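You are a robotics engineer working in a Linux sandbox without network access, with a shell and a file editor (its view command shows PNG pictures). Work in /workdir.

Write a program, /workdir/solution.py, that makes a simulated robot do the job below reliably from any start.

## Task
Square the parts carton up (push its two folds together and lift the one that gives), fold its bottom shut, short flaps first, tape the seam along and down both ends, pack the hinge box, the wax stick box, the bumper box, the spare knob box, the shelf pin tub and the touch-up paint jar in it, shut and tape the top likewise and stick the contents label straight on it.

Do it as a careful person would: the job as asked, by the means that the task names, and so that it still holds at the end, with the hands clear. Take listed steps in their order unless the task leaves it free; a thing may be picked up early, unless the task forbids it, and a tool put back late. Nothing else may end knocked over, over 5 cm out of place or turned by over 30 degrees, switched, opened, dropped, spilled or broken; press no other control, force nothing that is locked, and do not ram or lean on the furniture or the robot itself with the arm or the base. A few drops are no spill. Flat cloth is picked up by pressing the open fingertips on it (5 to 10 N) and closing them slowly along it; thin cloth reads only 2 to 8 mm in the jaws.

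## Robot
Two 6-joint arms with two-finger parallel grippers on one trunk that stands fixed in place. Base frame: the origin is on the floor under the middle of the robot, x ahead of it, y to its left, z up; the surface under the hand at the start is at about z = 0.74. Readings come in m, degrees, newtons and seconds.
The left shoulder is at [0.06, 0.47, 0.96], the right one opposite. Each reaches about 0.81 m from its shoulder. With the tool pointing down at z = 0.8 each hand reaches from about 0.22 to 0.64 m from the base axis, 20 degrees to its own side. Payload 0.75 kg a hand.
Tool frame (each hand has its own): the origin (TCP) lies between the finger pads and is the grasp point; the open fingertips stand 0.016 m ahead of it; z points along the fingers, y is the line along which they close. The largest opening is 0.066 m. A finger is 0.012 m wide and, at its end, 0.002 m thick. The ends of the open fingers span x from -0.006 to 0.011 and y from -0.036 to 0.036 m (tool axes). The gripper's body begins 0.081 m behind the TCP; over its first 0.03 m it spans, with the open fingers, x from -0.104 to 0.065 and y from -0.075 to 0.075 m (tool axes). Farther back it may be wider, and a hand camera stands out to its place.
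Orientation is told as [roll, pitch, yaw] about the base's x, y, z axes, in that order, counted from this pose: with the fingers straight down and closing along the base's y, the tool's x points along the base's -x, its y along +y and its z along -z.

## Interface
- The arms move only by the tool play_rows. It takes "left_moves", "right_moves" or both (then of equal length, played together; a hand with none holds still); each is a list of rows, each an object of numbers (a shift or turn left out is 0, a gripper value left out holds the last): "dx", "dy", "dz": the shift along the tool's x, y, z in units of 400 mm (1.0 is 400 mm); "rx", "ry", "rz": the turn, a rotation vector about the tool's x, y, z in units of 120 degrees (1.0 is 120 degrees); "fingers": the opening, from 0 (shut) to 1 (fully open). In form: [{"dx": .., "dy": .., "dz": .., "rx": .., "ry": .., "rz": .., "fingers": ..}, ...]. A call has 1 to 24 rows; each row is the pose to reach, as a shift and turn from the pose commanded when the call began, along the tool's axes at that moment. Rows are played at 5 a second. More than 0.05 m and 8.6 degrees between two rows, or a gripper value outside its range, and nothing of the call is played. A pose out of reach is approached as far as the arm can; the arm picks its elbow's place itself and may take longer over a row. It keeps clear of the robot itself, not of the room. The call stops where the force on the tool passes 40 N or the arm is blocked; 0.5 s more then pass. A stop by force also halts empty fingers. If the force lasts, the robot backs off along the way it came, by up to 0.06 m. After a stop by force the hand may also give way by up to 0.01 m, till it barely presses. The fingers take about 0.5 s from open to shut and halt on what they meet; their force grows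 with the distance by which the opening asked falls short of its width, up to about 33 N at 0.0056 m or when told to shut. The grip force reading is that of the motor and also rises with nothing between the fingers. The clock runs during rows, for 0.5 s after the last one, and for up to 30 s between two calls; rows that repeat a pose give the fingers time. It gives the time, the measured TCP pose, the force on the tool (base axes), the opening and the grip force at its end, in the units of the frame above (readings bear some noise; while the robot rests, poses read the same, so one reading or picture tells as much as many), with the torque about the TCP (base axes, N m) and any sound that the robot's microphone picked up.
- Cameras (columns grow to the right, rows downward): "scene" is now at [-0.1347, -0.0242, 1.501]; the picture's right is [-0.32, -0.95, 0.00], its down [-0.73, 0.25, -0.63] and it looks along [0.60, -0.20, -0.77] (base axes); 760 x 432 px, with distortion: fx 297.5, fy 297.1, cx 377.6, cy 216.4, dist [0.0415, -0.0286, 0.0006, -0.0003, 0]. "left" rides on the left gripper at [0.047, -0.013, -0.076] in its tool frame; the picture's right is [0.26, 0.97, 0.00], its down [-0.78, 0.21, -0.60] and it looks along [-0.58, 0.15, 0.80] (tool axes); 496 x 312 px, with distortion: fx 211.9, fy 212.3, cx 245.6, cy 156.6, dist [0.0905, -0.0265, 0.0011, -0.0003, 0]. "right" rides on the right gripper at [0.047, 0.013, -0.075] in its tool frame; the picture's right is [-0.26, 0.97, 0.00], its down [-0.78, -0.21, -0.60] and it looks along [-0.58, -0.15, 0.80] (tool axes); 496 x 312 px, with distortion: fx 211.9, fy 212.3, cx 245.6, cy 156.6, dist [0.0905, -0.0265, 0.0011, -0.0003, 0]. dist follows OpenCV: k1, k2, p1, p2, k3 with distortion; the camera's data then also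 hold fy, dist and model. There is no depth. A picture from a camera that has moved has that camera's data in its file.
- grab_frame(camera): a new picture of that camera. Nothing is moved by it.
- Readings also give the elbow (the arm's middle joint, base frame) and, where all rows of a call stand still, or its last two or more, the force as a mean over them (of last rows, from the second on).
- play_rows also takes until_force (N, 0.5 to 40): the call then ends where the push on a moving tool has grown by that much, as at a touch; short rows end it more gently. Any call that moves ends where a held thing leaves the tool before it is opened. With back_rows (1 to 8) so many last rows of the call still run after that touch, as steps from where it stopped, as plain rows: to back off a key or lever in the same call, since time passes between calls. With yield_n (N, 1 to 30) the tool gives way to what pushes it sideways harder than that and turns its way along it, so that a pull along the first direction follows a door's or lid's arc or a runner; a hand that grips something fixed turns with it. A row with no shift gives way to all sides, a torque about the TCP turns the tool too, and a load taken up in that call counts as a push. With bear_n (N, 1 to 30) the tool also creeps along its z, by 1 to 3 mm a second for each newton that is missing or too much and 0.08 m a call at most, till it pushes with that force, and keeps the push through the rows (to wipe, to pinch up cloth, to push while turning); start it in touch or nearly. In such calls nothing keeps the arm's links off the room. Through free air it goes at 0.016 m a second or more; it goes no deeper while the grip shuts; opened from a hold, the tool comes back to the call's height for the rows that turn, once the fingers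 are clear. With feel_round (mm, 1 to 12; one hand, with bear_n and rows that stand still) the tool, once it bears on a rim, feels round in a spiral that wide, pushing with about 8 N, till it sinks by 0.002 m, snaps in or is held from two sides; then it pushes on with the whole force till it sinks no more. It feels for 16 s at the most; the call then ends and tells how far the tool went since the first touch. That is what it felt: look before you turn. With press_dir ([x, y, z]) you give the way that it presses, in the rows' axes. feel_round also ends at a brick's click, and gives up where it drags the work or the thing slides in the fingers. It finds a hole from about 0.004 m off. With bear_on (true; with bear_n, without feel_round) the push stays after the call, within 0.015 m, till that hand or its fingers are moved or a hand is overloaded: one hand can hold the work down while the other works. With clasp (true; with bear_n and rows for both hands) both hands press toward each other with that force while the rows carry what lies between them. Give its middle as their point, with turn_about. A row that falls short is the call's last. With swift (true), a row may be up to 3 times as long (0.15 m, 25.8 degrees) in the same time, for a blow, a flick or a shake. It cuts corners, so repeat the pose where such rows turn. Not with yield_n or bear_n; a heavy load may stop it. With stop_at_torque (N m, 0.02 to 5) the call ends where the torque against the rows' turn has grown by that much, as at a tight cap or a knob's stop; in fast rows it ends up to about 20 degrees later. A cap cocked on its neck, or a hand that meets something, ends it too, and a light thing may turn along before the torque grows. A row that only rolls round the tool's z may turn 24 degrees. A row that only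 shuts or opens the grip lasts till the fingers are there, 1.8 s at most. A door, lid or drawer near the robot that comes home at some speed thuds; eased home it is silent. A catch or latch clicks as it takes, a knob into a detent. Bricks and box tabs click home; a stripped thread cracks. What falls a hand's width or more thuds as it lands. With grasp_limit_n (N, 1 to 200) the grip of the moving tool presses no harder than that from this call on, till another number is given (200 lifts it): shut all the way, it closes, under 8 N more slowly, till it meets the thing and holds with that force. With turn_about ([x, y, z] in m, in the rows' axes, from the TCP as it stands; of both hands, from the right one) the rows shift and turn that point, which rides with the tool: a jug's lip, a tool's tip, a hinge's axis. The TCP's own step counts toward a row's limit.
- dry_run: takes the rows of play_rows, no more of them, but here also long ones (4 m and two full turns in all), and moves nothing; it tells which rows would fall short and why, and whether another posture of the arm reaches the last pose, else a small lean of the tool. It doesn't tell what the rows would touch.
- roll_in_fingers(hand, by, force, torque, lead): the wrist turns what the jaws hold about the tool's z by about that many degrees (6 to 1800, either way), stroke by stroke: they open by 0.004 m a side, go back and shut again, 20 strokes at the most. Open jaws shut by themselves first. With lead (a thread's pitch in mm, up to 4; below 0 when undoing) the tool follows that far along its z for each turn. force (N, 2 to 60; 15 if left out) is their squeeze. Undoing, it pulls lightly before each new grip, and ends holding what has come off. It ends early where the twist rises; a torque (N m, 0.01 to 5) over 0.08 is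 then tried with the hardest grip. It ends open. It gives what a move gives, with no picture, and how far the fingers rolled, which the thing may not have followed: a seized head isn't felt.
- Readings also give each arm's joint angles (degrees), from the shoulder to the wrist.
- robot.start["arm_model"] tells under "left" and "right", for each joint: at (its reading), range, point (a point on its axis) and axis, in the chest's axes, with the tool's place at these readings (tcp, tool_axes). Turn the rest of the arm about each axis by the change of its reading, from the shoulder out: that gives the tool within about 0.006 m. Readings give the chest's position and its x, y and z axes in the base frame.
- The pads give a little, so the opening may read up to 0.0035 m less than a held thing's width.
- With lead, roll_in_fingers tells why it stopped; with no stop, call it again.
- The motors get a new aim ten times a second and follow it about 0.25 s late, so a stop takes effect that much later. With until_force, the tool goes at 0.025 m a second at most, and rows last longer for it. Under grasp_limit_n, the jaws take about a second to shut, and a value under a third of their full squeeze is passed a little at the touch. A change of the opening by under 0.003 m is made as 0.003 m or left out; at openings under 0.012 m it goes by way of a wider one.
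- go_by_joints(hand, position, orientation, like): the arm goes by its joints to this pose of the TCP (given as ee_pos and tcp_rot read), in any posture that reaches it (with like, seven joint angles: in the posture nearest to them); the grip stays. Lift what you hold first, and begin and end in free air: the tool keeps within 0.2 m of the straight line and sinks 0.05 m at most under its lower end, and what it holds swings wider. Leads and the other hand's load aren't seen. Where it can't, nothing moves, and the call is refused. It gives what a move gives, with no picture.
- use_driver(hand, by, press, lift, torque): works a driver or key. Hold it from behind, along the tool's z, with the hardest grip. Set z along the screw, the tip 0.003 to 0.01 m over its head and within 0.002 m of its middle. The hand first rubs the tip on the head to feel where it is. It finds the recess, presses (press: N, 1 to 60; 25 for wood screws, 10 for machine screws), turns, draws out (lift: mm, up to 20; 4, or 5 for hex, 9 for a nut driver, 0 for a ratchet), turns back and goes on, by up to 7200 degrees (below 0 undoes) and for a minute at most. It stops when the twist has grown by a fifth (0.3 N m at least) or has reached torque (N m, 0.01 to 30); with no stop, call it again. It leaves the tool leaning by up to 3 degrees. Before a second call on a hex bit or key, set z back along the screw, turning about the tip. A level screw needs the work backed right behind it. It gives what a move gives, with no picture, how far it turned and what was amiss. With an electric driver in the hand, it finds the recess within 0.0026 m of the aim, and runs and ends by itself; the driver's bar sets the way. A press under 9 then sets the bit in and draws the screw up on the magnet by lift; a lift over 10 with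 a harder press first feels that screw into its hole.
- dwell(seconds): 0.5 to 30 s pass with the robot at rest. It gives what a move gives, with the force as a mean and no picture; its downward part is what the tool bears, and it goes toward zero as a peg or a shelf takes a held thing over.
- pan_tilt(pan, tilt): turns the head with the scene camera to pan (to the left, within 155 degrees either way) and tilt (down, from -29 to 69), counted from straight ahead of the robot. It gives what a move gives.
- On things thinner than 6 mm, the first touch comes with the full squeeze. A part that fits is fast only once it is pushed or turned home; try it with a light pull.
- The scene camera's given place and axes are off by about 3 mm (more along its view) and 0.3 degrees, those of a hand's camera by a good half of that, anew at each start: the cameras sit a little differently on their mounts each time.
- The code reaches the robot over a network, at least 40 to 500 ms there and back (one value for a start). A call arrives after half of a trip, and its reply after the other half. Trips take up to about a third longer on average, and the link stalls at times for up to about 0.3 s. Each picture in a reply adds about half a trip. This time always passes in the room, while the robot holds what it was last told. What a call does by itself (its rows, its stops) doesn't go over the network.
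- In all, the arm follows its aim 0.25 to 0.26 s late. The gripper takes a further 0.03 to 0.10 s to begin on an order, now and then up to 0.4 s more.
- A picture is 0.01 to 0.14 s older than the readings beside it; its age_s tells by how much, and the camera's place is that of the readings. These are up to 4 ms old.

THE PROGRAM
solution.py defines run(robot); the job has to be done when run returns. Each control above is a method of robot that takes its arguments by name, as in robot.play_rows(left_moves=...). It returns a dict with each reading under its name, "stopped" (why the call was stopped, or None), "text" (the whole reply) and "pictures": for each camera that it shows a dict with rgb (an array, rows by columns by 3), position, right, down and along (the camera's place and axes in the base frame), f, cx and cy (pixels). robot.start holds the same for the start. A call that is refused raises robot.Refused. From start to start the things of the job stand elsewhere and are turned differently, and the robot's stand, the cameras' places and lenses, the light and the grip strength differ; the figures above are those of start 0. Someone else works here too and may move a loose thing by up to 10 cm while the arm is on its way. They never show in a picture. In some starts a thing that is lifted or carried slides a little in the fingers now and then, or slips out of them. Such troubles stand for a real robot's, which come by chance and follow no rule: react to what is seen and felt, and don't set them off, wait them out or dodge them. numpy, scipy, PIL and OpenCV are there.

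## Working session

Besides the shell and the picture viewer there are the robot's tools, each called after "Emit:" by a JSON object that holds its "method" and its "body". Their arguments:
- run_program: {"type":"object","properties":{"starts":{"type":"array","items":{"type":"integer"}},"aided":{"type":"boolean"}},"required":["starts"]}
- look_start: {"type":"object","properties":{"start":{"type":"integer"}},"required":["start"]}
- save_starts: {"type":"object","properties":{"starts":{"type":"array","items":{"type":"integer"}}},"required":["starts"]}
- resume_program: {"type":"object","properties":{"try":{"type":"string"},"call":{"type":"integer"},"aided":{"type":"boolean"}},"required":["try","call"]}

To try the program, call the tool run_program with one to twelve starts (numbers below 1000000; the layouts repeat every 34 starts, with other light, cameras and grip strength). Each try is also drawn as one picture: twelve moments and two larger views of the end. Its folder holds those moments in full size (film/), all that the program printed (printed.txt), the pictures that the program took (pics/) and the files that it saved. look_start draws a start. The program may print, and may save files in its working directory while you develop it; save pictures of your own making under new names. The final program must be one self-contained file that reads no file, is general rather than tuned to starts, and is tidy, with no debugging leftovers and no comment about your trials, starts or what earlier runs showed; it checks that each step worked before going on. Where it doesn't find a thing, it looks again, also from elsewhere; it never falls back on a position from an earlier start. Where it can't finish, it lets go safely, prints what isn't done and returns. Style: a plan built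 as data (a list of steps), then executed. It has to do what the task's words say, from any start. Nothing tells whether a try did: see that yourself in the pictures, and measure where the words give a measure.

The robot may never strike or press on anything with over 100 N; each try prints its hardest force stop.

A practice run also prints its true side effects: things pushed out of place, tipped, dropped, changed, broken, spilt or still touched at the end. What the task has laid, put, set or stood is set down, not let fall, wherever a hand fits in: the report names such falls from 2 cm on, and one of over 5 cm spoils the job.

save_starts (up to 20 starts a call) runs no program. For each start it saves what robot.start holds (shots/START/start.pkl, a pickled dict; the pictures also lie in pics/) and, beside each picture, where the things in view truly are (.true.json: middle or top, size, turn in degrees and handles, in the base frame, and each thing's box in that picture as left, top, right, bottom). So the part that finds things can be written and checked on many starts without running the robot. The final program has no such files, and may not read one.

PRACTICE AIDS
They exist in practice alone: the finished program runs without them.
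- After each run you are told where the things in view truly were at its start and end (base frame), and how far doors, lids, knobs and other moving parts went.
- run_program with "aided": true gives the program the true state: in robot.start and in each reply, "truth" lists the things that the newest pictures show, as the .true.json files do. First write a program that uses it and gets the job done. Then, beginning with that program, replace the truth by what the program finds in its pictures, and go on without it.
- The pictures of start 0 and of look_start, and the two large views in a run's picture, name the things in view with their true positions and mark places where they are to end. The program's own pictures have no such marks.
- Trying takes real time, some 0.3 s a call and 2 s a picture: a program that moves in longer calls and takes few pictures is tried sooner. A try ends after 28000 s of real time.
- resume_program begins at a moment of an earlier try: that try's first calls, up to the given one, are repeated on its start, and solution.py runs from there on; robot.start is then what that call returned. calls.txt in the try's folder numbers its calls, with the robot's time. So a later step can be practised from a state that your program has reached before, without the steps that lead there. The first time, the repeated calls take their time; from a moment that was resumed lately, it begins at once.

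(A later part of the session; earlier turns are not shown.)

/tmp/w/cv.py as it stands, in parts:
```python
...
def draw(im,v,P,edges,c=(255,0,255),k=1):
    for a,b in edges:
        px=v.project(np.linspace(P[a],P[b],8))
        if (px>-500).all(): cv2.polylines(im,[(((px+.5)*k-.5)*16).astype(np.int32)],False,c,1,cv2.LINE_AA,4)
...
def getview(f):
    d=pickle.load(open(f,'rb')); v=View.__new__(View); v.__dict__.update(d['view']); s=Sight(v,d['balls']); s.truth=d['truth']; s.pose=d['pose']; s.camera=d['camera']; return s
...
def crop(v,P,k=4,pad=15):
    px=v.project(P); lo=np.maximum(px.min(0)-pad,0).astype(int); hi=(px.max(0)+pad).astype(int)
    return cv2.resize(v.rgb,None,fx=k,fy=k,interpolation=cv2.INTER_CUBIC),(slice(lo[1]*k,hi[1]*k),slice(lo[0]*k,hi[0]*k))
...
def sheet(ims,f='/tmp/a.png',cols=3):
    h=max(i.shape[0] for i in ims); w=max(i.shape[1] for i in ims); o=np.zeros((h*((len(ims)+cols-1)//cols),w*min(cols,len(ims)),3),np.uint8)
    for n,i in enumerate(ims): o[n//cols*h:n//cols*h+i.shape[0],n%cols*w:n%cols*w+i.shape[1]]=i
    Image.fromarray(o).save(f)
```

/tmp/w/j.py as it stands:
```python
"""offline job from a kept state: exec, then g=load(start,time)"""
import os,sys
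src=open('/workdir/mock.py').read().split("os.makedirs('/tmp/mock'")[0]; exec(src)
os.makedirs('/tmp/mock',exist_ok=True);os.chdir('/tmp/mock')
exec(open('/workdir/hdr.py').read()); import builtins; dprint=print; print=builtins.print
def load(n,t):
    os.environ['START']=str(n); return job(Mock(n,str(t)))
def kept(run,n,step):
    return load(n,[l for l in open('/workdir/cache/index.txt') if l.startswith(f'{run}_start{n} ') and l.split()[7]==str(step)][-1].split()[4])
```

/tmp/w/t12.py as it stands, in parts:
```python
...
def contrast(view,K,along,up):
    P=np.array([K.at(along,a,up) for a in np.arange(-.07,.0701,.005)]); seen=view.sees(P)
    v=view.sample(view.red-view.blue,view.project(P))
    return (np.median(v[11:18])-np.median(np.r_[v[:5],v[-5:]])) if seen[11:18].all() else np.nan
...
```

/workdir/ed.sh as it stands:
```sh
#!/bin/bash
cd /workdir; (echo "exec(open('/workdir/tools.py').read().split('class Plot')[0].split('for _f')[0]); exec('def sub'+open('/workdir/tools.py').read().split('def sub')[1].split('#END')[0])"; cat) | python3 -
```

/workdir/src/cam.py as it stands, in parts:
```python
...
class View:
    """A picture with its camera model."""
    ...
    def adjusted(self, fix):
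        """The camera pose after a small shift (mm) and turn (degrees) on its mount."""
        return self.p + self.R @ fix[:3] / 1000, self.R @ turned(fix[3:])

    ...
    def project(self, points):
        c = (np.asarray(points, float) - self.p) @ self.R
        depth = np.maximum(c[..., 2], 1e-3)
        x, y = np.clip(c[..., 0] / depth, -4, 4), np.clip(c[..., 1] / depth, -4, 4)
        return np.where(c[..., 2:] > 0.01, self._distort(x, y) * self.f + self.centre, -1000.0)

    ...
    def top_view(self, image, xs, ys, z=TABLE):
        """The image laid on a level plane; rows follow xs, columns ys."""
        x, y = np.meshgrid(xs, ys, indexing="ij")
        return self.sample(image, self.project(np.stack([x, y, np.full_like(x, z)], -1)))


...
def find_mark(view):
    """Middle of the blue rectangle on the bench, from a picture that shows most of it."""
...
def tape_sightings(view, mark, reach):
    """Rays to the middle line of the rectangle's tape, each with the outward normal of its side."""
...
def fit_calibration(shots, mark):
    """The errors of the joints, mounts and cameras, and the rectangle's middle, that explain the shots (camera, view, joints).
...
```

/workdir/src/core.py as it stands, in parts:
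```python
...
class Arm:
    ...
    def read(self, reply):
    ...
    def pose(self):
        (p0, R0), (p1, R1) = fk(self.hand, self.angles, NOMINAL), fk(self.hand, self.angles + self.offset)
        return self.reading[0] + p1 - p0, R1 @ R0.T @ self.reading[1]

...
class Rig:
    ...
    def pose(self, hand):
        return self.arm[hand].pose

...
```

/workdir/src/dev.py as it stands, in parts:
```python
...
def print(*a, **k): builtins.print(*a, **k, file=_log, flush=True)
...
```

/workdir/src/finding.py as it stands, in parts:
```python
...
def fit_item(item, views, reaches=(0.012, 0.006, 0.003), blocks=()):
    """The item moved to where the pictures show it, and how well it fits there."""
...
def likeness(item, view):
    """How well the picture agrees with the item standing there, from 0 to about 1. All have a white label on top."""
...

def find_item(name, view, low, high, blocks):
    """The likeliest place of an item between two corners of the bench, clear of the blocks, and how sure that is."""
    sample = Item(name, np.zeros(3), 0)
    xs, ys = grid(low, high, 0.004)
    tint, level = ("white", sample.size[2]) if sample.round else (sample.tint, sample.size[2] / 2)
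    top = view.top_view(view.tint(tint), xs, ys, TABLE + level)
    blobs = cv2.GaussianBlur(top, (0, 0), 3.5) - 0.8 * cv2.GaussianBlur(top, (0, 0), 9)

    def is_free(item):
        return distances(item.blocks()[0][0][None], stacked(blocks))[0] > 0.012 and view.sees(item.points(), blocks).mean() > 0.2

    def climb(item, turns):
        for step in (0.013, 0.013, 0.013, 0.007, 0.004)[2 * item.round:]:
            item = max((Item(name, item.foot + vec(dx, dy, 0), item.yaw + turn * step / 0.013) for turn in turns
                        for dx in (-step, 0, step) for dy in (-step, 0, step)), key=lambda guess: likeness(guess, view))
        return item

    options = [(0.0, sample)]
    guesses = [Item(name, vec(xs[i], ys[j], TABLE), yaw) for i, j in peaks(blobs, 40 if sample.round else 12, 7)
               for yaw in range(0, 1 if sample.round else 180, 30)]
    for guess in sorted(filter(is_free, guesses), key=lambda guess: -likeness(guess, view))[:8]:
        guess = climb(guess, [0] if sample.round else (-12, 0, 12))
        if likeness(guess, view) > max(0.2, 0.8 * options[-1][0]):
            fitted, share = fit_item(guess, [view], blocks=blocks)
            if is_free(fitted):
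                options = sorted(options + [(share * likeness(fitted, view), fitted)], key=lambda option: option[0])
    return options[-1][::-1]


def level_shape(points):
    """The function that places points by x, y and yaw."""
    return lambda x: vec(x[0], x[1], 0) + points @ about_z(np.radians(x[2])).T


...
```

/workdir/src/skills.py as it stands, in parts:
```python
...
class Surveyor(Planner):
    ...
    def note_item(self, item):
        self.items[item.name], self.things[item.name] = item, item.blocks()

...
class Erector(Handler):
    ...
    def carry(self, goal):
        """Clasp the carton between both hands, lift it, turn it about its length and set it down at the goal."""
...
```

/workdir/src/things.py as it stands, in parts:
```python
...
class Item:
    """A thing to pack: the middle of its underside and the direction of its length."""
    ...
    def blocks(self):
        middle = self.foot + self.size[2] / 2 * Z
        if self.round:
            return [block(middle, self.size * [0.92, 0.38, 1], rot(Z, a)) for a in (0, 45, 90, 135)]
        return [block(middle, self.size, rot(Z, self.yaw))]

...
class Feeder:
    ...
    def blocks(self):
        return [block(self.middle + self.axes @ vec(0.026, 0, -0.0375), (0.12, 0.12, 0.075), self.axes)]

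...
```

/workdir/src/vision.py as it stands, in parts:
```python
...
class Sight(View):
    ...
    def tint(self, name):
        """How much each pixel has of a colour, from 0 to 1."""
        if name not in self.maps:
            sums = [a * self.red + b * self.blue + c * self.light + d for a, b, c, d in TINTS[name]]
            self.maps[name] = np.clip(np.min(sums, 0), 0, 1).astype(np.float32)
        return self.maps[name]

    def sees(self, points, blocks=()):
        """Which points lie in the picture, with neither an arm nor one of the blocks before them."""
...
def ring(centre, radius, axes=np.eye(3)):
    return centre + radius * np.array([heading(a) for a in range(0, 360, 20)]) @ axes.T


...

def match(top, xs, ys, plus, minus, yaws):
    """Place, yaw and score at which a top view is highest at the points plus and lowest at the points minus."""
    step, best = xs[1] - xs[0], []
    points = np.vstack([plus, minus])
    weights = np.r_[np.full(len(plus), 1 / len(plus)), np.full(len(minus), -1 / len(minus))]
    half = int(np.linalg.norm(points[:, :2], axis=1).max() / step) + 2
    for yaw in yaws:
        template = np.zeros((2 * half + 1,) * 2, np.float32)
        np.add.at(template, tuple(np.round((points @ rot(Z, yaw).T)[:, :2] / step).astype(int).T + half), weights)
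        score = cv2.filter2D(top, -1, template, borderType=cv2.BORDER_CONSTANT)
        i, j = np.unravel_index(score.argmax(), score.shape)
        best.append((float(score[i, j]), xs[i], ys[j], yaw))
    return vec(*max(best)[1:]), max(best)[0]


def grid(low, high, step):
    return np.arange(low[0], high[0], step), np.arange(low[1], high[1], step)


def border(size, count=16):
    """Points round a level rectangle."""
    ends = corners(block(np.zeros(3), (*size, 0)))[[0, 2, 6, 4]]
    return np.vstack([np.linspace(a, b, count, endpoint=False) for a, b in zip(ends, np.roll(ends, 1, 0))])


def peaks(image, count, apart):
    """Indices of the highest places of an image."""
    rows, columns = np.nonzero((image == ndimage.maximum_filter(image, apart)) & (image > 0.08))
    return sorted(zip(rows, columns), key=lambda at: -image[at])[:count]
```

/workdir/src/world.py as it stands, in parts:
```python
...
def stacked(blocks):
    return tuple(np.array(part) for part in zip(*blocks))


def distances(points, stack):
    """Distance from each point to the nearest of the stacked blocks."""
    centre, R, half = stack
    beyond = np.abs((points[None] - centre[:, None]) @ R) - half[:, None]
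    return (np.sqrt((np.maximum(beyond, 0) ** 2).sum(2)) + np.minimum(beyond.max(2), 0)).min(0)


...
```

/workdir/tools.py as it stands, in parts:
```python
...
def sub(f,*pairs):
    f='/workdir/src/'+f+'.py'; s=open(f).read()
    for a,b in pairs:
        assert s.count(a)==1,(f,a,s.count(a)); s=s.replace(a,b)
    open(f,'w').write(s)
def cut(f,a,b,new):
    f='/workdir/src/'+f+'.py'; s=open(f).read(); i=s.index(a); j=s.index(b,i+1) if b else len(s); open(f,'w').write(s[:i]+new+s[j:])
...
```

```bash
cd /workdir && ./ed.sh <<'E'
cut('vision','def match(top, xs, ys','def grid(','''def contrast(top, step, plus, minus, yaw):
    """For each place in a top view: how much higher that is at the points plus than at the points minus, turned by yaw."""
    points = np.vstack([plus, minus])
    weights = np.r_[np.full(len(plus), 1 / len(plus)), np.full(len(minus), -1 / len(minus))]
    half = int(np.linalg.norm(points[:, :2], axis=1).max() / step) + 2
    template = np.zeros((2 * half + 1,) * 2, np.float32)
    np.add.at(template, tuple(np.round((points @ rot(Z, yaw).T)[:, :2] / step).astype(int).T + half), weights)
    return cv2.filter2D(top, -1, template, borderType=cv2.BORDER_CONSTANT)


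def match(top, xs, ys, plus, minus, yaws):
    """Place and yaw at which a top view has the most contrast, and that contrast."""
    scores = np.array([contrast(top, xs[1] - xs[0], plus, minus, yaw) for yaw in yaws])
    k, i, j = np.unravel_index(scores.argmax(), scores.shape)
    return vec(xs[i], ys[j], yaws[k]), float(scores.max())


''')
cut('finding','def find_item(','def level_shape(points):','''def find_item(name, view, low, high, blocks):
    """The likeliest place of an item between two corners of the bench, clear of the blocks, and how sure that is."""
    sample = Item(name, np.zeros(3), 0)
    xs, ys = grid(low, high, 0.003)
    own, white = (view.top_view(view.tint(tint), xs, ys, TABLE + sample.size[2]) for tint in (sample.tint, "white"))
    label, rim, around = (ring(0, size[0] / 2) if sample.round else border(size)
                          for size in (0.35 * sample.size[:2], sample.size[:2] - 0.006, sample.size[:2] + 0.018))
    yaws = range(0, 1 if sample.round else 180, 12)
    scores = np.array([contrast(own, 0.003, rim, around, yaw) + 0.5 * contrast(white, 0.003, label, around if name == TUB else rim, yaw)
                       for yaw in yaws])

    def is_free(item):
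        return distances(item.blocks()[0][0][None], stacked(blocks))[0] > 0.012 and view.sees(item.points(), blocks).mean() > 0.2

    options = [(0.0, sample)]
    guesses = [Item(name, vec(xs[i], ys[j], TABLE), yaws[scores[:, i, j].argmax()]) for i, j in peaks(scores.max(0), 40, 5)]
    for guess in sorted(filter(is_free, guesses), key=lambda guess: -likeness(guess, view))[:5]:
        for step in (0.006, 0.004):
            guess = max((Item(name, guess.foot + vec(dx, dy, 0), guess.yaw + turn) for turn in (0, -6, 6)[:len(yaws)]
                         for dx in (0, -step, step) for dy in (0, -step, step)), key=lambda item: likeness(item, view))
        if likeness(guess, view) > max(0.2, 0.8 * options[-1][0]):
            fitted, share = fit_item(guess, [view], blocks=blocks)
            if is_free(fitted):
                options = sorted(options + [(share * likeness(fitted, view), fitted)], key=lambda option: option[0])
    return options[-1][::-1]


''')
E
(OMP_NUM_THREADS=1 python3 /tmp/w/t24.py 0 > /tmp/w/o0.txt 2>&1 & OMP_NUM_THREADS=1 python3 /tmp/w/t24.py 1 > /tmp/w/o1.txt 2>&1; wait); cat /tmp/w/o0.txt /tmp/w/o1.txt | grep -v "085 7 "
```

```text
084 1 64 scene wax stick box [ 0.362 -0.093] [ 0.367 -0.093] 0.28 5 5
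084 1 179 scene wax stick box [ 0.362 -0.093] [ 0.366 -0.094] 0.23 4 6
084 1 247 scene wax stick box [ 0.362 -0.093] [ 0.366 -0.094] 0.25 4 6
084 18 64 scene spare knob box [ 0.375 -0.169] [ 0.376 -0.169] 0.65 1 12
085 11 67 scene spare knob box [0.515 0.104] [0.517 0.104] 0.7 2 17
085 11 122 scene spare knob box [0.515 0.104] [0.516 0.104] 0.7 1 15
085 16 67 scene bumper box [0.598 0.129] [0.599 0.133] 0.17 4 49
085 16 188 scene touch-up paint jar [0.345 0.688] [ 0.463 -0.108] 0.19 805 0
('bumper box', False) 16 sure [0.81 0.82 0.89] err [1.9 2.7] t 0.5
('bumper box', True) 27 sure [0.17 0.45 0.62] err [3.7 4.6] t 0.6
('hinge box', False) 11 sure [0.66 0.79 0.86] err [1.4 2.3] t 0.6
('hinge box', True) 27 sure [0.79 0.84 0.91] err [2.3 3.4] t 0.7
('shelf pin tub', False) 11 sure [0.34 0.43 0.52] err [1.9 2.7] t 0.3
('shelf pin tub', True) 27 sure [0.48 0.71 0.84] err [2.  3.9] t 0.4
('spare knob box', False) 14 sure [0.62 0.68 0.8 ] err [1.4 2.3] t 0.5
('spare knob box', True) 27 sure [0.55 0.63 0.75] err [2.7 4.1] t 0.6
('touch-up paint jar', False) 12 sure [0.38 0.39 0.58] err [2.4 2.7] t 0.3
('touch-up paint jar', True) 27 sure [0.19 0.41 0.77] err [1.8 3. ] t 0.4
('wax stick box', False) 10 sure [0.64 0.73 0.84] err [1.8 2.4] t 0.5
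('wax stick box', True) 27 sure [0.23 0.4  0.66] err [2.6 4.5] t 0.7
084 2 64 scene spare knob box [ 0.537 -0.136] [ 0.544 -0.135] 0.62 7 12
084 2 155 scene spare knob box [ 0.537 -0.136] [ 0.543 -0.135] 0.56 6 14
084 2 201 scene wax stick box [0.299 0.639] [0.303 0.649] 0.42 11 10
084 2 201 scene spare knob box [ 0.537 -0.136] [ 0.544 -0.135] 0.56 7 14
084 2 201 scene touch-up paint jar [0.432 0.358] [0.36  0.546] 0.51 201 0
085 10 67 scene spare knob box [ 0.451 -0.104] [ 0.451 -0.103] 0.74 2 12
085 13 163 scene spare knob box [0.342 0.684] [0. 0.] 0.0 765 0
085 15 222 scene spare knob box [0.339 0.598] [0.344 0.602] 0.76 7 14
085 9 126 scene hinge box [0.46 0.32] [0.479 0.321] 0.41 19 11
085 9 126 scene shelf pin tub [0.372 0.317] [ 0.45  -0.004] 0.27 330 0
('bumper box', False) 15 sure [0.55 0.69 0.86] err [1.9 2.9] t 0.3
('bumper box', True) 27 sure [0.41 0.45 0.62] err [4.3 6.3] t 0.4
('hinge box', False) 13 sure [0.69 0.72 0.8 ] err [1.7 2.7] t 0.4
('hinge box', True) 27 sure [0.41 0.78 0.9 ] err [3.1 5.5] t 0.4
('shelf pin tub', False) 14 sure [0.36 0.43 0.59] err [1.8 2.5] t 0.2
('shelf pin tub', True) 27 sure [0.27 0.73 0.86] err [2.9 5.9] t 0.2
('spare knob box', False) 18 sure [0.58 0.61 0.69] err [1.4 2.2] t 0.3
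('spare knob box', True) 27 sure [0.   0.56 0.78] err [2.6 7. ] t 0.4
('touch-up paint jar', False) 17 sure [0.   0.   0.58] err [  2.2 460. ] t 0.1
('touch-up paint jar', True) 27 sure [0.51 0.72 0.88] err [2.3 4.1] t 0.2
('wax stick box', False) 16 sure [0.61 0.71 0.88] err [1.5 2.3] t 0.3
('wax stick box', True) 27 sure [0.31 0.41 0.64] err [3.2 4.6] t 0.4
```

```bash
cd /workdir && ./ed.sh <<'E'
sub('skills',("            if sure > 0.25:\n                self.note_item(item)","            if sure > (0.3 if item.round else 0.13):\n                self.note_item(item)"))
E
head -4 runs/085_start5/log.txt | cut -c1-200; grep -n "^21[0-9]\|^20[89]" runs/085_start5/calls.txt; python3 - <<'E'
exec(open('/tmp/w/cv.py').read())
for n in (5,0,8,13,4):
    g=kept('085',n,7); print(n,{h:np.degrees(g.fit['offset'][h]).round(1) for h in HANDS}, (g.fit['mount'][R][0]-NOMINAL[R][0]).round(4))
g=kept('085',5,7)
for k in (211,215):
    v=getview(f'/workdir/runs/085_start5/views/{k:04d}s.pkl'); print(k,v.pose[R][0].round(3), v.pose[R][1][:,2].round(2))
    P=np.array([vec(x,y,z) for x in (.25,.6) for y in (-.6,-.15) for z in (.74,.95)]); im,sl=crop(v,P,3,5); im=im.copy()
    p,T=v.pose[R]; Q=np.array([p+T@vec(0,s*.034,z) for s in (1,-1) for z in (.016,-.03)]); draw(im,v,Q,[(0,1),(2,3)],k=3); globals().setdefault('ims',[]).append(im[sl])
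sheet(ims,cols=2)
E
```

```text
== 0 calibrate the arms and cameras t=0 real 0
{'left': np.int64(7), 'right': np.int64(6), 'scene': np.int64(3)} [ 0.4786 -0.3469]
KEEP 0 calibrate the arms and cameras time 115.4 n 58
== 1 find the things t=115 real 131
208:208 440.2 s grab_frame
209:209 443.3 s grab_frame
210:210 449.5 s play_rows
211:211 449.8 s grab_frame
212:212 454.8 s play_rows
213:213 460.5 s play_rows
214:214 462.2 s play_rows
215:215 462.5 s grab_frame
216:216 464.7 s grab_frame
217:217 469.2 s play_rows
218:218 469.4 s grab_frame
219:219 474.6 s play_rows
5 {'left': array([-0.5, -0.1, -0.4,  1.5,  0.1, -1.8]), 'right': array([-3. ,  4.2, -4.8,  1.5, -2.3,  0.9])} [-0.0052  0.0173 -0.0142]
0 {'left': array([ 0.1,  0.8,  0. , -0.6, -3.2, -3.3]), 'right': array([-0.4,  0. ,  0.4,  1.1, -1.9, -0.5])} [-0.0045 -0.0008  0.001 ]
8 {'left': array([-0.4,  0.1, -0.3,  1.1, -0.1,  1.5]), 'right': array([ 0.4,  0.2, -0.1, -0.8, -2.9, -4.1])} [-0.0102 -0.0008  0.0005]
13 {'left': array([ 0.1,  0. ,  0.4, -0.7,  1.9, -1.4]), 'right': array([ 0.2, -0.1, -0.4, -0.8, -0.2,  2.6])} [-0.0035  0.0003  0.0001]
4 {'left': array([-0.5, -0.3,  0.2,  1.8,  1.9, -2. ]), 'right': array([ 1.2, -0. ,  0.7, -3.7, -1.3, -5.6])} [-0.0009  0.0031  0.0006]
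211 [ 0.422 -0.356  0.839] [ 0.01  0.1  -0.99]
215 [ 0.398 -0.337  0.839] [-0.03  0.1  -0.99]
```

View /tmp/a.png

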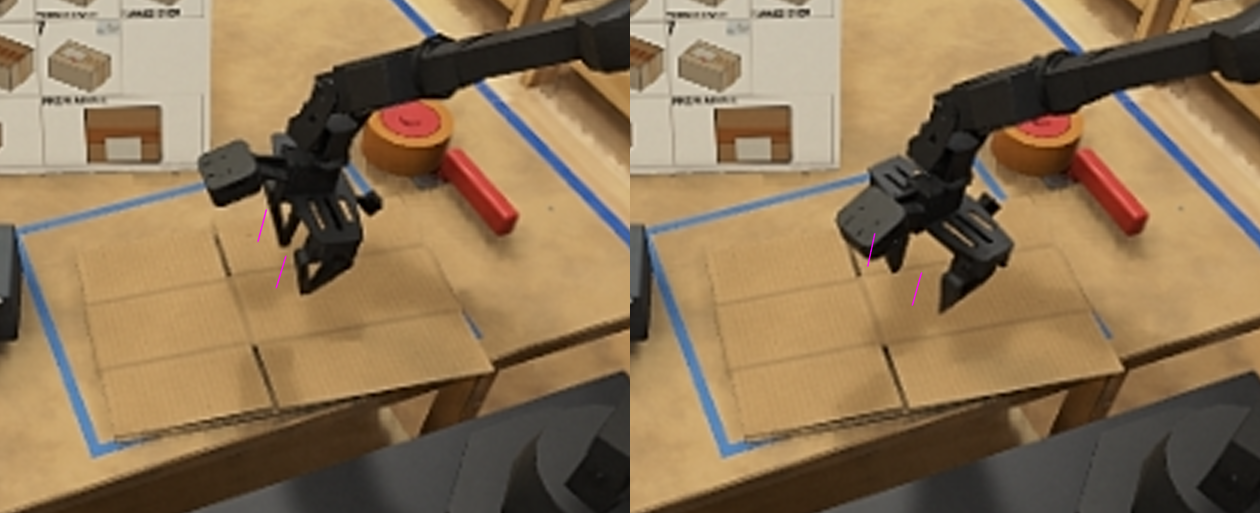

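```bash
cd /workdir && sed -n 90,170p src/cam.py; cat src/calib.py; python3 - <<'E'
exec(open('/tmp/w/cv.py').read())
import glob
for d in sorted(glob.glob('/workdir/runs/08[45]_start*')):
    run,n=d.split('/')[-1].split('_start'); g=kept(run,int(n),0)
    print(n.rjust(2),' '.join(f"{h[0]}{np.degrees(g.fit['offset'][h]).round(1)} {((g.fit['mount'][h][0]-NOMINAL[h][0])*1000).round()}" for h in HANDS).replace('  ',' '), open(d+'/log.txt').read().split('\n')[1].replace('np.int64','').split('}')[0][1:].replace("'",'')[:24])
E
```

```text
    return vec(xs[i], ys[j])


def tape_sightings(view, mark, reach):
    """Rays to the middle line of the rectangle's tape, each with the outward normal of its side."""
    across = np.arange(-reach - 0.014, reach + 0.014, 0.0005)
    blue, bright = blueness(view), view.rgb.astype(np.float32).sum(2)
    rays, normals = [], []
    for normal, along in ((X, Y), (-X, Y), (Y, X), (-Y, X)):
        middle = np.r_[mark, TABLE] + normal * np.r_[MARK / 2, 0]
        points = middle + np.linspace(-0.46, 0.46, 26)[:, None] * along * np.r_[MARK, 0]
        pixels = view.project(points[:, None] + across[:, None] * normal)
        for point, b, light, seen in zip(points, view.sample(blue, pixels), view.sample(bright, pixels), view.shows(pixels)):
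            if seen.sum() < 44:
                continue
            peak = np.argmax(np.where(seen & (light > 150), b, -9))
            base = np.percentile(b[seen], 25)
            level = (b[peak] + base) / 2
            low = high = peak
            while low > 0 and b[low] > level:
                low -= 1
            while high < len(b) - 1 and b[high] > level:
                high += 1
            if b[peak] - base < 0.7 or low < 6 or high > len(b) - 7 or not seen[[low - 6, high + 6]].all():
                continue
            if max(b[low - 6], b[high + 6]) > base + 0.4:
                continue
            start = across[low] + 0.0005 * (level - b[low]) / (b[low + 1] - b[low])
            end = across[high] - 0.0005 * (level - b[high]) / (b[high - 1] - b[high])
            if 0.008 < end - start < 0.018:
                rays.append(view.local_rays(view.project(point + normal * (start + end) / 2)))
                normals.append(normal[:2])
    return np.reshape(rays, (-1, 3)), np.reshape(normals, (-1, 2))


def tape_misfit(view, mark, rays, normals):
    """Distances in pixels between the sightings and the rectangle."""
    d = rays @ view.R.T
    t = (TABLE - view.p[2]) / d[:, 2]
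    off = ((view.p[:2] + d[:, :2] * t[:, None] - mark) * normals).sum(1) - np.abs(normals) @ MARK / 2
    return off / t * view.f[0] / np.hypot(1, (d[:, :2] * normals).sum(1) / d[:, 2])


def fit_calibration(shots, mark):
    """The errors of the joints, mounts and cameras, and the rectangle's middle, that explain the shots (camera, view, joints).

    Each camera has 17 numbers: its shift (mm) and turn, its arm's joint offsets and the shift (mm) and tilt of the arm's mount."""
    cameras = HANDS + ("scene",)
    arm_spread = [1.0, 1.0, 3.5, 0.15, 0.15, 0.15, 0.7, 0.4, 0.5, 2.0, 2.0, 2.5, 3.0, 3.0, 3.0, 0.3, 0.3]
    spread = np.r_[arm_spread, arm_spread, 1.5, 1.5, 5.0, 0.3, 0.3, 0.3, 30, 30]
    given = [(view.p, view.R) for _, view, _ in shots]

    def errors(x):
        part = {camera: x[17 * k:][:17] for k, camera in enumerate(cameras)}
        return {"camera": {camera: part[camera][:6] for camera in cameras},
                "offset": {hand: np.radians(part[hand][6:12]) for hand in HANDS},
                "mount": {hand: (NOMINAL[hand][0] + part[hand][12:15] / 1000, turned(np.r_[part[hand][15:], 0])) for hand in HANDS},
                "mark": mark + x[-2:] / 1000}

    def placed_views(fit):
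        for (camera, view, q), pose in zip(shots, given):
            view.p, view.R = pose
            if camera in HANDS:
                view.carry(fk(camera, q, NOMINAL), fk(camera, q + fit["offset"][camera], fit["mount"]))
            view.p, view.R = view.adjusted(fit["camera"][camera])
            yield view

    def misfit(x, seen):
        fit = errors(x)
        return np.concatenate([tape_misfit(view, fit["mark"], *sightings) for view, sightings in zip(placed_views(fit), seen)]
                              + [0.4 * x / spread])

    x = np.zeros(len(spread))
    for reach, scale in ((0.06, 6.0), (0.03, 2.0), (0.012, 0.6), (0.008, 0.4)):
        seen = [tape_sightings(view, errors(x)["mark"], reach) for view in placed_views(errors(x))]
        x = least_squares(misfit, x, args=(seen,), loss="cauchy", f_scale=scale, x_scale=spread, max_nfev=25).x
    good = np.split(np.abs(misfit(x, seen)[:-len(x)]) < 0.6, np.cumsum([len(rays) for rays, _ in seen])[:-1])
    for (_, view, _), pose in zip(shots, given):
        view.p, view.R = pose
    return errors(x), {camera: sum(g.sum() > 12 for g, shot in zip(good, shots) if shot[0] == camera) for camera in cameras}


REST = {"left": (vec(0.30, 0.46, 1.05), DOWN), "right": (vec(0.26, -0.66, 1.10), DOWN)}
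CALIBRATION_POSES = {
    "left": [((0.51, 0.0, 0.95), (-40, 50, 80)), ((0.28, -0.09, 0.95), (-50, 60, 90)), ((0.32, 0.09, 0.95), (-180, 70, -90)),
             ((0.29, -0.12, 0.95), (-10, 20, 110)), ((0.36, -0.05, 0.98), (-130, 20, -110)),
             ((0.33, -0.03, 0.97), (-80, 40, -110)), ((0.28, -0.11, 0.96), (-100, 70, -110))],
    "right": [((0.27, -0.59, 0.96), (130, 70, 40)), ((0.49, -0.56, 0.96), (90, 40, 30)), ((0.28, -0.26, 0.96), (170, 80, 110)),
              ((0.29, -0.57, 1.03), (60, 40, 110)), ((0.29, -0.44, 1.0), (-50, 40, -100)),
              ((0.51, -0.16, 0.96), (-20, 90, 60)), ((0.46, -0.28, 0.97), (110, 40, -120))]}
 1 l[-1.6 -0.1 0.1 4.9 0.7 -1.6] [ 2. -3. 1.] r[-0.5 0.3 -0.2 1.8 0.1 -5.2] [-1. -1. 1.] left: (7), right: (6), s
12 l[-0.1 0.5 0.1 0.3 -1.1 2.9] [-6. -1. 1.] r[ 1.7 0.5 -0.4 -5. -1.4 0.9] [-7. 4. -1.] left: (7), right: (7), s
18 l[-0.6 0.1 0.2 1.7 -0.3 -1.2] [-0. -0. 0.] r[ 1.3 -0.1 -0. -3.7 -0.8 -4.5] [-4. 3. 0.] left: (5), right: (4), s
 2 l[ 1.1 0.1 -0.3 -3.6 0.4 0.3] [-0. 4. -0.] r[-0.1 -0. -0.1 0.2 -1.3 2.3] [-4. 0. -0.] left: (7), right: (7), s
 3 l[-1.3 -0. -0.2 3.3 -2.6 1.6] [-11. -1. -2.] r[ 0.2 -0.1 0.2 -0.6 -0.6 0.8] [-2. 1. -0.] left: (7), right: (7), s
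 6 l[-0.9 -0. -0.4 3.1 1.5 -3. ] [ 3. -3. -1.] r[ 1.1 0.3 -0.2 -3.2 -1.4 0.3] [-6. 1. -0.] left: (7), right: (7), s
 0 l[ 0.1 0.8 0. -0.6 -3.2 -3.3] [-11.  2. -1.] r[-0.4 0.  0.4 1.1 -1.9 -0.5] [-5. -1. 1.] left: (7), right: (7), s
10 l[ 1.  0.2 -0.7 -3.  2. -1.5] [ 2. 4. -3.] r[ 0.5 0.1 -0.1 -1.4 -0.8 -0.5] [-3. 1. 1.] left: (7), right: (7), s
11 l[ 1.1 0.1 -0. -3.3 0.2 3.2] [-1. 2. -0.] r[ 0.3 0.4 0.1 -1.4 -0.4 4.3] [-2. 2. 1.] left: (7), right: (7), s
13 l[ 0.1 0.  0.4 -0.7 1.9 -1.4] [8. 0. 1.] r[ 0.2 -0.1 -0.4 -0.8 -0.2 2.6] [-4. 0. 0.] left: (7), right: (7), s
14 l[ 0.5 0.1 0.3 -1.6 -0.2 -2.9] [ 0. 3. -1.] r[-0.6 0.3 0.2 2. -0.8 -1. ] [-1. -1. 1.] left: (7), right: (6), s
15 l[ 0.3 -0.1 -0.3 -1.1 0.6 -1. ] [ 1. 0. -2.] r[-0.3 -0.2 0.2 1. -1.8 -2.9] [-4. -3. 1.] left: (7), right: (7), s
16 l[ 1.8 0.2 0.2 -5.6 -0.6 -2.1] [-3. 3. 1.] r[ 1.1 0.4 -0.3 -3.2 0.7 -0.1] [0. 2. 0.] left: (7), right: (7), s
 4 l[-0.5 -0.3 0.2 1.8 1.9 -2. ] [ 6. -1. -0.] r[ 1.2 -0.  0.7 -3.7 -1.3 -5.6] [-1. 3. 1.] left: (7), right: (7), s
 5 l[-0.5 -0.1 -0.4 1.5 0.1 -1.8] [-2. -3. -1.] r[-3.  4.2 -4.8 1.5 -2.3 0.9] [ -5. 17. -14.] left: (7), right: (6), s
 7 l[ 0.3 -0.1 -0.2 -1.3 -0.4 -0.6] [-4. 1. -1.] r[-0.2 0.2 -0.  0.7 -0.1 -2. ] [-2. -1. 0.] left: (6), right: (7), s
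 8 l[-0.4 0.1 -0.3 1.1 -0.1 1.5] [-0. -1. -1.] r[ 0.4 0.2 -0.1 -0.8 -2.9 -4.1] [-10. -1.  1.] left: (7), right: (7), s
 9 l[ 0.3 -0.1 -0.3 -0.7 -0.3 0.2] [-2. -2. -1.] r[-0.3 -0.1 0.  1.  1.  0.9] [ 3. -2. 1.] left: (7), right: (7), s
```

```bash
cd /workdir && cat > /tmp/w/t26.py <<'E'
exec(open('/tmp/w/cv.py').read())
import glob,sys
def shots_of(d):
    MOUNT.update(NOMINAL); out=[]
    for f in sorted(glob.glob(d+'/views/*.pkl'))[:17]:
        v=getview(f); out.append((v.camera,v,ik(v.camera,*v.pose[v.camera]) if v.camera in HANDS else None))
    return out
def placed(shots,fit):
    for cam,v,q in shots:
        w=View.__new__(View); w.__dict__.update(v.__dict__)
        if cam in HANDS: w.carry(fk(cam,q,NOMINAL),fk(cam,q+fit['offset'][cam],fit['mount']))
        w.p,w.R=w.adjusted(fit['camera'][cam]); yield cam,w
E
cat > /tmp/w/t27.py <<'E'
exec(open('/tmp/w/t26.py').read())
shots=shots_of('/workdir/runs/085_start5'); mark=find_mark(shots[2][1]); fit,sup=fit_calibration(shots,mark); print(np.degrees(fit['offset'][R]).round(1),sup)
ims=[]
for (cam,w),(_,v,_) in zip(placed(shots,fit),shots):
    if cam!=R: continue
    im=w.rgb.copy(); P=border(MARK,1)+np.r_[fit['mark'],TABLE]; E=[(0,1),(1,2),(2,3),(3,0)]
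    P=border(MARK,8)+np.r_[fit['mark'],TABLE]; E=[(k,(k+1)%32) for k in range(32)]
    draw(im,w,P,E); draw(im,v,P,E,(0,255,0))
    rays,n=tape_sightings(v,mark,.06)
    for r in rays: cv2.circle(im,tuple(v.project(v.p+v.R@r).round().astype(int).tolist()),2,(255,255,0),-1)
    ims.append(cv2.resize(im,None,fx=.8,fy=.8,interpolation=cv2.INTER_AREA))
sheet(ims,cols=3)
E
python3 /tmp/w/t27.py
```

```text
[-3.   4.2 -4.8  1.5 -2.3  0.9] {'left': np.int64(7), 'right': np.int64(6), 'scene': np.int64(3)}
```

View /tmp/a.png

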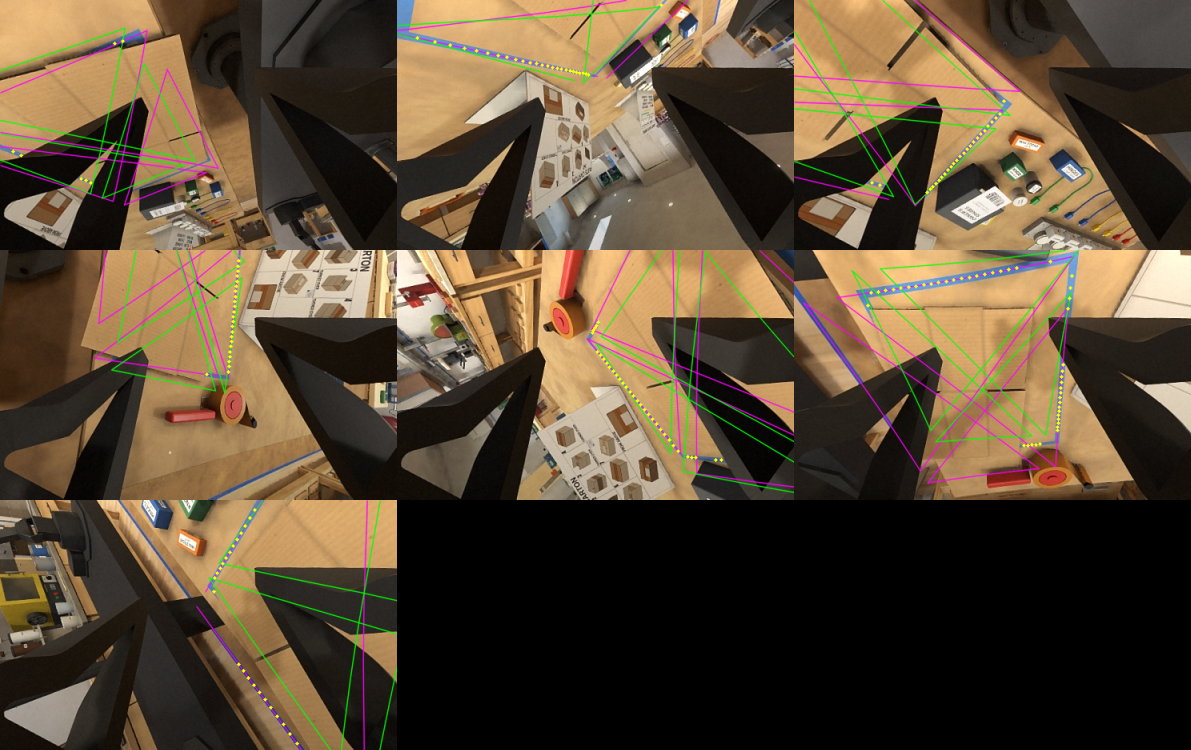

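```bash
cd /workdir && ./ed.sh <<'E'
sub('cam',('''    """Rays to the middle line of the rectangle's tape, each with the outward normal of its side."""''','''    """Rays to the middle line of the rectangle's tape, each with the outward normal of its side.

    The near side lies by the bench's edge, where a wide search would find the lines on the floor."""'''),
("for normal, along in ((X, Y), (-X, Y), (Y, X), (-Y, X)):","for normal, along in [(X, Y), (Y, X), (-Y, X)] + [(-X, Y)] * (reach < 0.02):"),
("""    x = np.zeros(len(spread))
    for reach, scale""","""    def loss(z):
        \"\"\"Sightings may be wrong; the errors keep to their spread.\"\"\"
        k = 1 / (1 + z)
        return np.where(np.arange(len(z)) < len(z) - len(spread), [np.log1p(z), k, -k * k], [z, 0 * z + 1, 0 * z])

    x = np.zeros(len(spread))
    for reach, scale"""),('loss="cauchy"','loss=loss'),
("[1.0, 1.0, 3.5, 0.15, 0.15, 0.15, 0.7, 0.4, 0.5, 2.0, 2.0, 2.5, 3.0, 3.0, 3.0, 0.3, 0.3]","[1.0, 1.0, 3.5, 0.15, 0.15, 0.15, 1.0, 0.4, 0.5, 3.0, 2.0, 3.0, 5.0, 3.0, 2.0, 0.3, 0.3]"))
E
cat > /tmp/w/t28.py <<'E'
exec(open('/tmp/w/t26.py').read())
for d in sorted(glob.glob('/workdir/runs/08[45]_start*'))[int(sys.argv[1])::2]:
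    run,n=d.split('/')[-1].split('_start'); g=kept(run,int(n),0); old=g.fit
    shots=shots_of(d); mark=find_mark(shots[2][1]); fit,sup=fit_calibration(shots,mark); s=n.rjust(2)
    for h in HANDS:
        MOUNT.update(NOMINAL); qs=[ik(h,vec(x,y*(1 if h==L else -1),.78),aim(-40 if h==L else 40,70,r)) for x,y,r in ((.35,0,0),(.45,.2,60),(.35,.5,-60))]
        e=np.array([fk(h,q+fit['offset'][h],fit['mount'])[0]-fk(h,q+old['offset'][h],old['mount'])[0] for q in qs])*1000
        s+=f" {h[0]}{np.degrees(fit['offset'][h]).round(1)} {((fit['mount'][h][0]-NOMINAL[h][0])*1000).round()} d={np.abs(e).max():.1f} n{sup[h]}"
    print(s.replace('  ',' '),flush=True)
E
(OMP_NUM_THREADS=1 python3 /tmp/w/t28.py 0 > /tmp/w/o0.txt 2>&1 & OMP_NUM_THREADS=1 python3 /tmp/w/t28.py 1 > /tmp/w/o1.txt 2>&1; wait); cat /tmp/w/o0.txt /tmp/w/o1.txt
```

```text
 1 l[-1.6 -0.1 0.1 4.9 0.7 -1.6] [ 2. -3. 0.] d=0.3 n7 r[-0.5 0.2 -0.2 1.8 0.1 -5.2] [-1. -1. 1.] d=0.2 n6
18 l[-0.6 0.1 0.2 1.7 -0.3 -1.2] [ 1. -0. 0.] d=0.8 n5 r[ 1.3 -0.1 -0. -3.7 -0.8 -4.5] [-4. 3. 0.] d=0.6 n4
 3 l[-1.3 -0. -0.2 3.3 -2.7 1.6] [-10. -1. -2.] d=0.4 n7 r[ 0.2 -0.1 0.2 -0.6 -0.6 0.8] [-2. 1. -0.] d=0.1 n7
 0 l[ 0.1 0.6 0.1 -0.6 -3.2 -3.3] [-10.  2. -1.] d=0.7 n7 r[-0.4 0.  0.4 1.1 -1.9 -0.6] [-4. -1. 1.] d=0.3 n7
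11 l[ 1.1 0.1 -0. -3.3 0.2 3.2] [-1. 2. -0.] d=0.2 n7 r[ 0.3 0.3 0.1 -1.4 -0.3 4.3] [-2. 2. 1.] d=0.2 n7
14 l[ 0.5 0.  0.4 -1.6 -0.2 -3. ] [ 0. 3. -1.] d=0.3 n7 r[-0.6 0.2 0.2 2. -0.8 -1. ] [-1. -1. 1.] d=0.1 n6
16 l[ 1.8 0.1 0.2 -5.6 -0.6 -2.1] [-3. 3. 1.] d=0.1 n7 r[ 1.1 0.4 -0.3 -3.2 0.7 -0.1] [0. 2. 0.] d=0.1 n7
 5 l[-0.5 -0.1 -0.4 1.5 0.1 -1.8] [-1. -3. -1.] d=0.5 n7 r[-0.6 -0.3 0.1 1.7 -3.3 3.2] [-14. -1. -1.] d=37.4 n6
 8 l[-0.4 0.1 -0.3 1.1 -0.1 1.5] [-0. -0. -1.] d=0.2 n7 r[ 0.4 0.2 -0.1 -0.8 -2.9 -4.1] [-10. -1.  1.] d=0.2 n7
12 l[-0.1 0.4 0.1 0.3 -1.1 2.9] [-5. -1. 1.] d=0.1 n7 r[ 1.7 0.5 -0.4 -5. -1.4 0.9] [-7. 4. -1.] d=0.1 n7
 2 l[ 1.1 0.1 -0.3 -3.6 0.4 0.3] [-0. 4. -0.] d=0.1 n7 r[-0.1 -0. -0.1 0.2 -1.3 2.3] [-4. 0. -0.] d=0.1 n7
 6 l[-0.9 -0. -0.4 3.1 1.5 -3. ] [ 3. -3. -1.] d=0.1 n7 r[ 1.1 0.3 -0.2 -3.2 -1.4 0.3] [-6. 1. -0.] d=0.1 n7
10 l[ 1.  0.1 -0.6 -3.  2. -1.5] [ 2. 3. -2.] d=0.9 n7 r[ 0.5 0.1 -0.1 -1.4 -0.8 -0.5] [-3. 1. 1.] d=0.1 n7
13 l[ 0.1 0.1 0.4 -0.7 1.9 -1.4] [8. 0. 1.] d=0.1 n7 r[ 0.2 -0.1 -0.4 -0.8 -0.2 2.6] [-4. 0. 0.] d=0.1 n7
15 l[ 0.3 -0. -0.3 -1.1 0.6 -1. ] [ 1. 1. -1.] d=0.3 n7 r[-0.3 -0.2 0.2 1. -1.8 -2.9] [-4. -3. 1.] d=0.2 n7
 4 l[-0.5 -0.2 0.2 1.8 1.9 -2. ] [ 6. -1. -0.] d=0.2 n7 r[ 1.2 -0.  0.7 -3.7 -1.3 -5.6] [-1. 3. 1.] d=0.1 n7
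 7 l[ 0.3 -0.1 -0.2 -1.3 -0.4 -0.6] [-4. 1. -1.] d=0.1 n6 r[-0.2 0.2 -0.1 0.7 -0.1 -2. ] [-2. -0. 0.] d=0.2 n7
 9 l[ 0.3 -0.1 -0.3 -0.7 -0.3 0.2] [-3. -2. -1.] d=0.1 n7 r[-0.3 -0.2 0.  1.  1.  0.9] [ 3. -2. 1.] d=0.1 n7
```

```bash
cd /workdir && grep -h -B1 "^   IN" runs/085_start*/log.txt | grep see | awk '{print $3, $(NF-1), $NF}' | tr -d '[]' | sort | awk '{a[$1]=a[$1]" "$2"/"$3} END{for(k in a) print k, a[k]}'; grep -h "^   IN" runs/085_start*/log.txt | sort | cut -c1-70; sed -n '/^== 21/,$p' runs/085_start10/log.txt | cut -c1-150 | tail -24
```

```text
touch-up  0.35/0.85 0.55/0.78 0.7/0.78 0.9/
shelf  0./0.27 0.65/0.83 0.7/0.77 0.8/0.78
hinge  0.91/0.98 0.93/0.97 0.93/0.99 0.95/0.99
wax  0.86/0.89 0.9/0.8 0.9/0.87 1./0.89
bumper  0.97/0.84 1./0.82 1./0.83 1./0.83
spare  0.5/0.95 0.53/0.96 0.85/0.98 0.97/0.98
   IN bumper box du-0 da1 yaw-0 tilt0 [ 7. 27.]
   IN bumper box du-1 da2 yaw1 tilt0 [ 7. 27.]
   IN bumper box du-3 da2 yaw1 tilt0 [ 7. 27.]
   IN bumper box du4 da1 yaw-2 tilt0 [ 7. 27.]
   IN hinge box du-1 da4 yaw2 tilt3 [ 4. 47.]
   IN hinge box du-1 da5 yaw1 tilt3 [ 4. 47.]
   IN hinge box du-1 da6 yaw1 tilt3 [ 4. 47.]
   IN hinge box du1 da5 yaw2 tilt3 [ 4. 47.]
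   IN shelf pin tub du-2 da-2 yaw-34 tilt8 [ 2. 44.]
   IN shelf pin tub du1 da-1 yaw42 tilt10 [ 2. 46.]
   IN shelf pin tub du1 da-2 yaw50 tilt9 [ 2. 45.]
   IN shelf pin tub du26 da15 yaw72 tilt0 [ 7. 41.]
   IN spare knob box du-3 da4 yaw1 tilt3 [44. 86.]
   IN spare knob box du-3 da4 yaw1 tilt3 [44. 87.]
   IN spare knob box du-4 da6 yaw-87 tilt3 [44. 86.]
   IN spare knob box du-5 da7 yaw-88 tilt3 [44. 86.]
   IN touch-up paint jar du2 da-1 yaw-88 tilt5 [ 3. 49.]
   IN touch-up paint jar du2 da-3 yaw-23 tilt0 [ 4. 46.]
   IN touch-up paint jar du2 da-5 yaw89 tilt0 [ 4. 46.]
   IN touch-up paint jar du4 da-3 yaw44 tilt0 [ 4. 46.]
   IN wax stick box du-1 da2 yaw0 tilt0 [ 7. 29.]
   IN wax stick box du-5 da1 yaw-1 tilt0 [ 7. 29.]
   IN wax stick box du2 da0 yaw1 tilt0 [ 7. 29.]
   IN wax stick box du3 da-0 yaw1 tilt0 [ 7. 29.]
== 21 stick the label on t=1868 real 1497
#835 see label [ 1. -0.] 2 [0.67 0.91]
#838 see carton at [ 0.405 -0.127] -63.7 sh 1 fl [90. 90.] err [ 1.  1. -0.] 0.4 sh 1.0 true 90 90 90 90 [0.9]
#839 see carton at [ 0.405 -0.127] -63.9 sh 1 fl [90. 90.] err [ 1.  1. -0.] 0.2 sh 1.1 true 90 90 90 90 [0.93]
  turn -45 0.008664456775212171
#842 see label [ 1. -0.] 2 [0.67 0.91]
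#845 see label [-1.  1.] 1 [0.76 1.  ]
#851  l p[0.579 0.086 0.816] e[-0.  0. -1.] dq[-0.   0.1  0.  -0.2  0.   0.1] F[ 2. -0. -2.] o0.0231
0.0013
#853 label u-104 a259 z76 yaw45 tilt28 [ 47. 103.]
#856 see carton at [ 0.404 -0.127] -63.7 sh 1 fl [90. 90.] err [ 1.  1. -0.] 0.4 sh 1.3 true 90 90 90 90 [0.91]
#858 see carton at [ 0.404 -0.127] -63.8 sh 1 fl [90. 90.] err [ 1.  1. -0.] 0.3 sh 1.3 true 90 90 90 90 [0.91]
#858 label u15 a44 z95 yaw-1 tilt22 [ 74. 115.]
#861 label u4 a43 z12 yaw-1 tilt12 [ 1. 23.]
#861  l p[ 0.44  -0.049  0.864] e[ 0. -2. 10.] dq[-0.2 -0.8  0.2 -0.8  0.1  0.2] F[-9.  6.  5.] o0.0003
#865 label u3 a44 z12 yaw-1 tilt21 [ 1. 23.]
#868 label u1 a44 z3 yaw-1 tilt5 [1. 5.]
#870 label u1 a44 z2 yaw-1 tilt0 [1. 2.]
#871 label u-1 a44 z2 yaw-0 tilt0 [1. 2.]
#872 label u-2 a44 z2 yaw-0 tilt0 [1. 2.]
#873 label u-3 a45 z2 yaw-0 tilt0 [1. 2.]
#879 see carton at [ 0.404 -0.123] -62.6 sh 1 fl [90. 90.] [0.88]
#879 label u2 a44 z2 yaw-1 tilt0 [1. 2.]
KEEP 21 stick the label on time 1968.0 n 879
```

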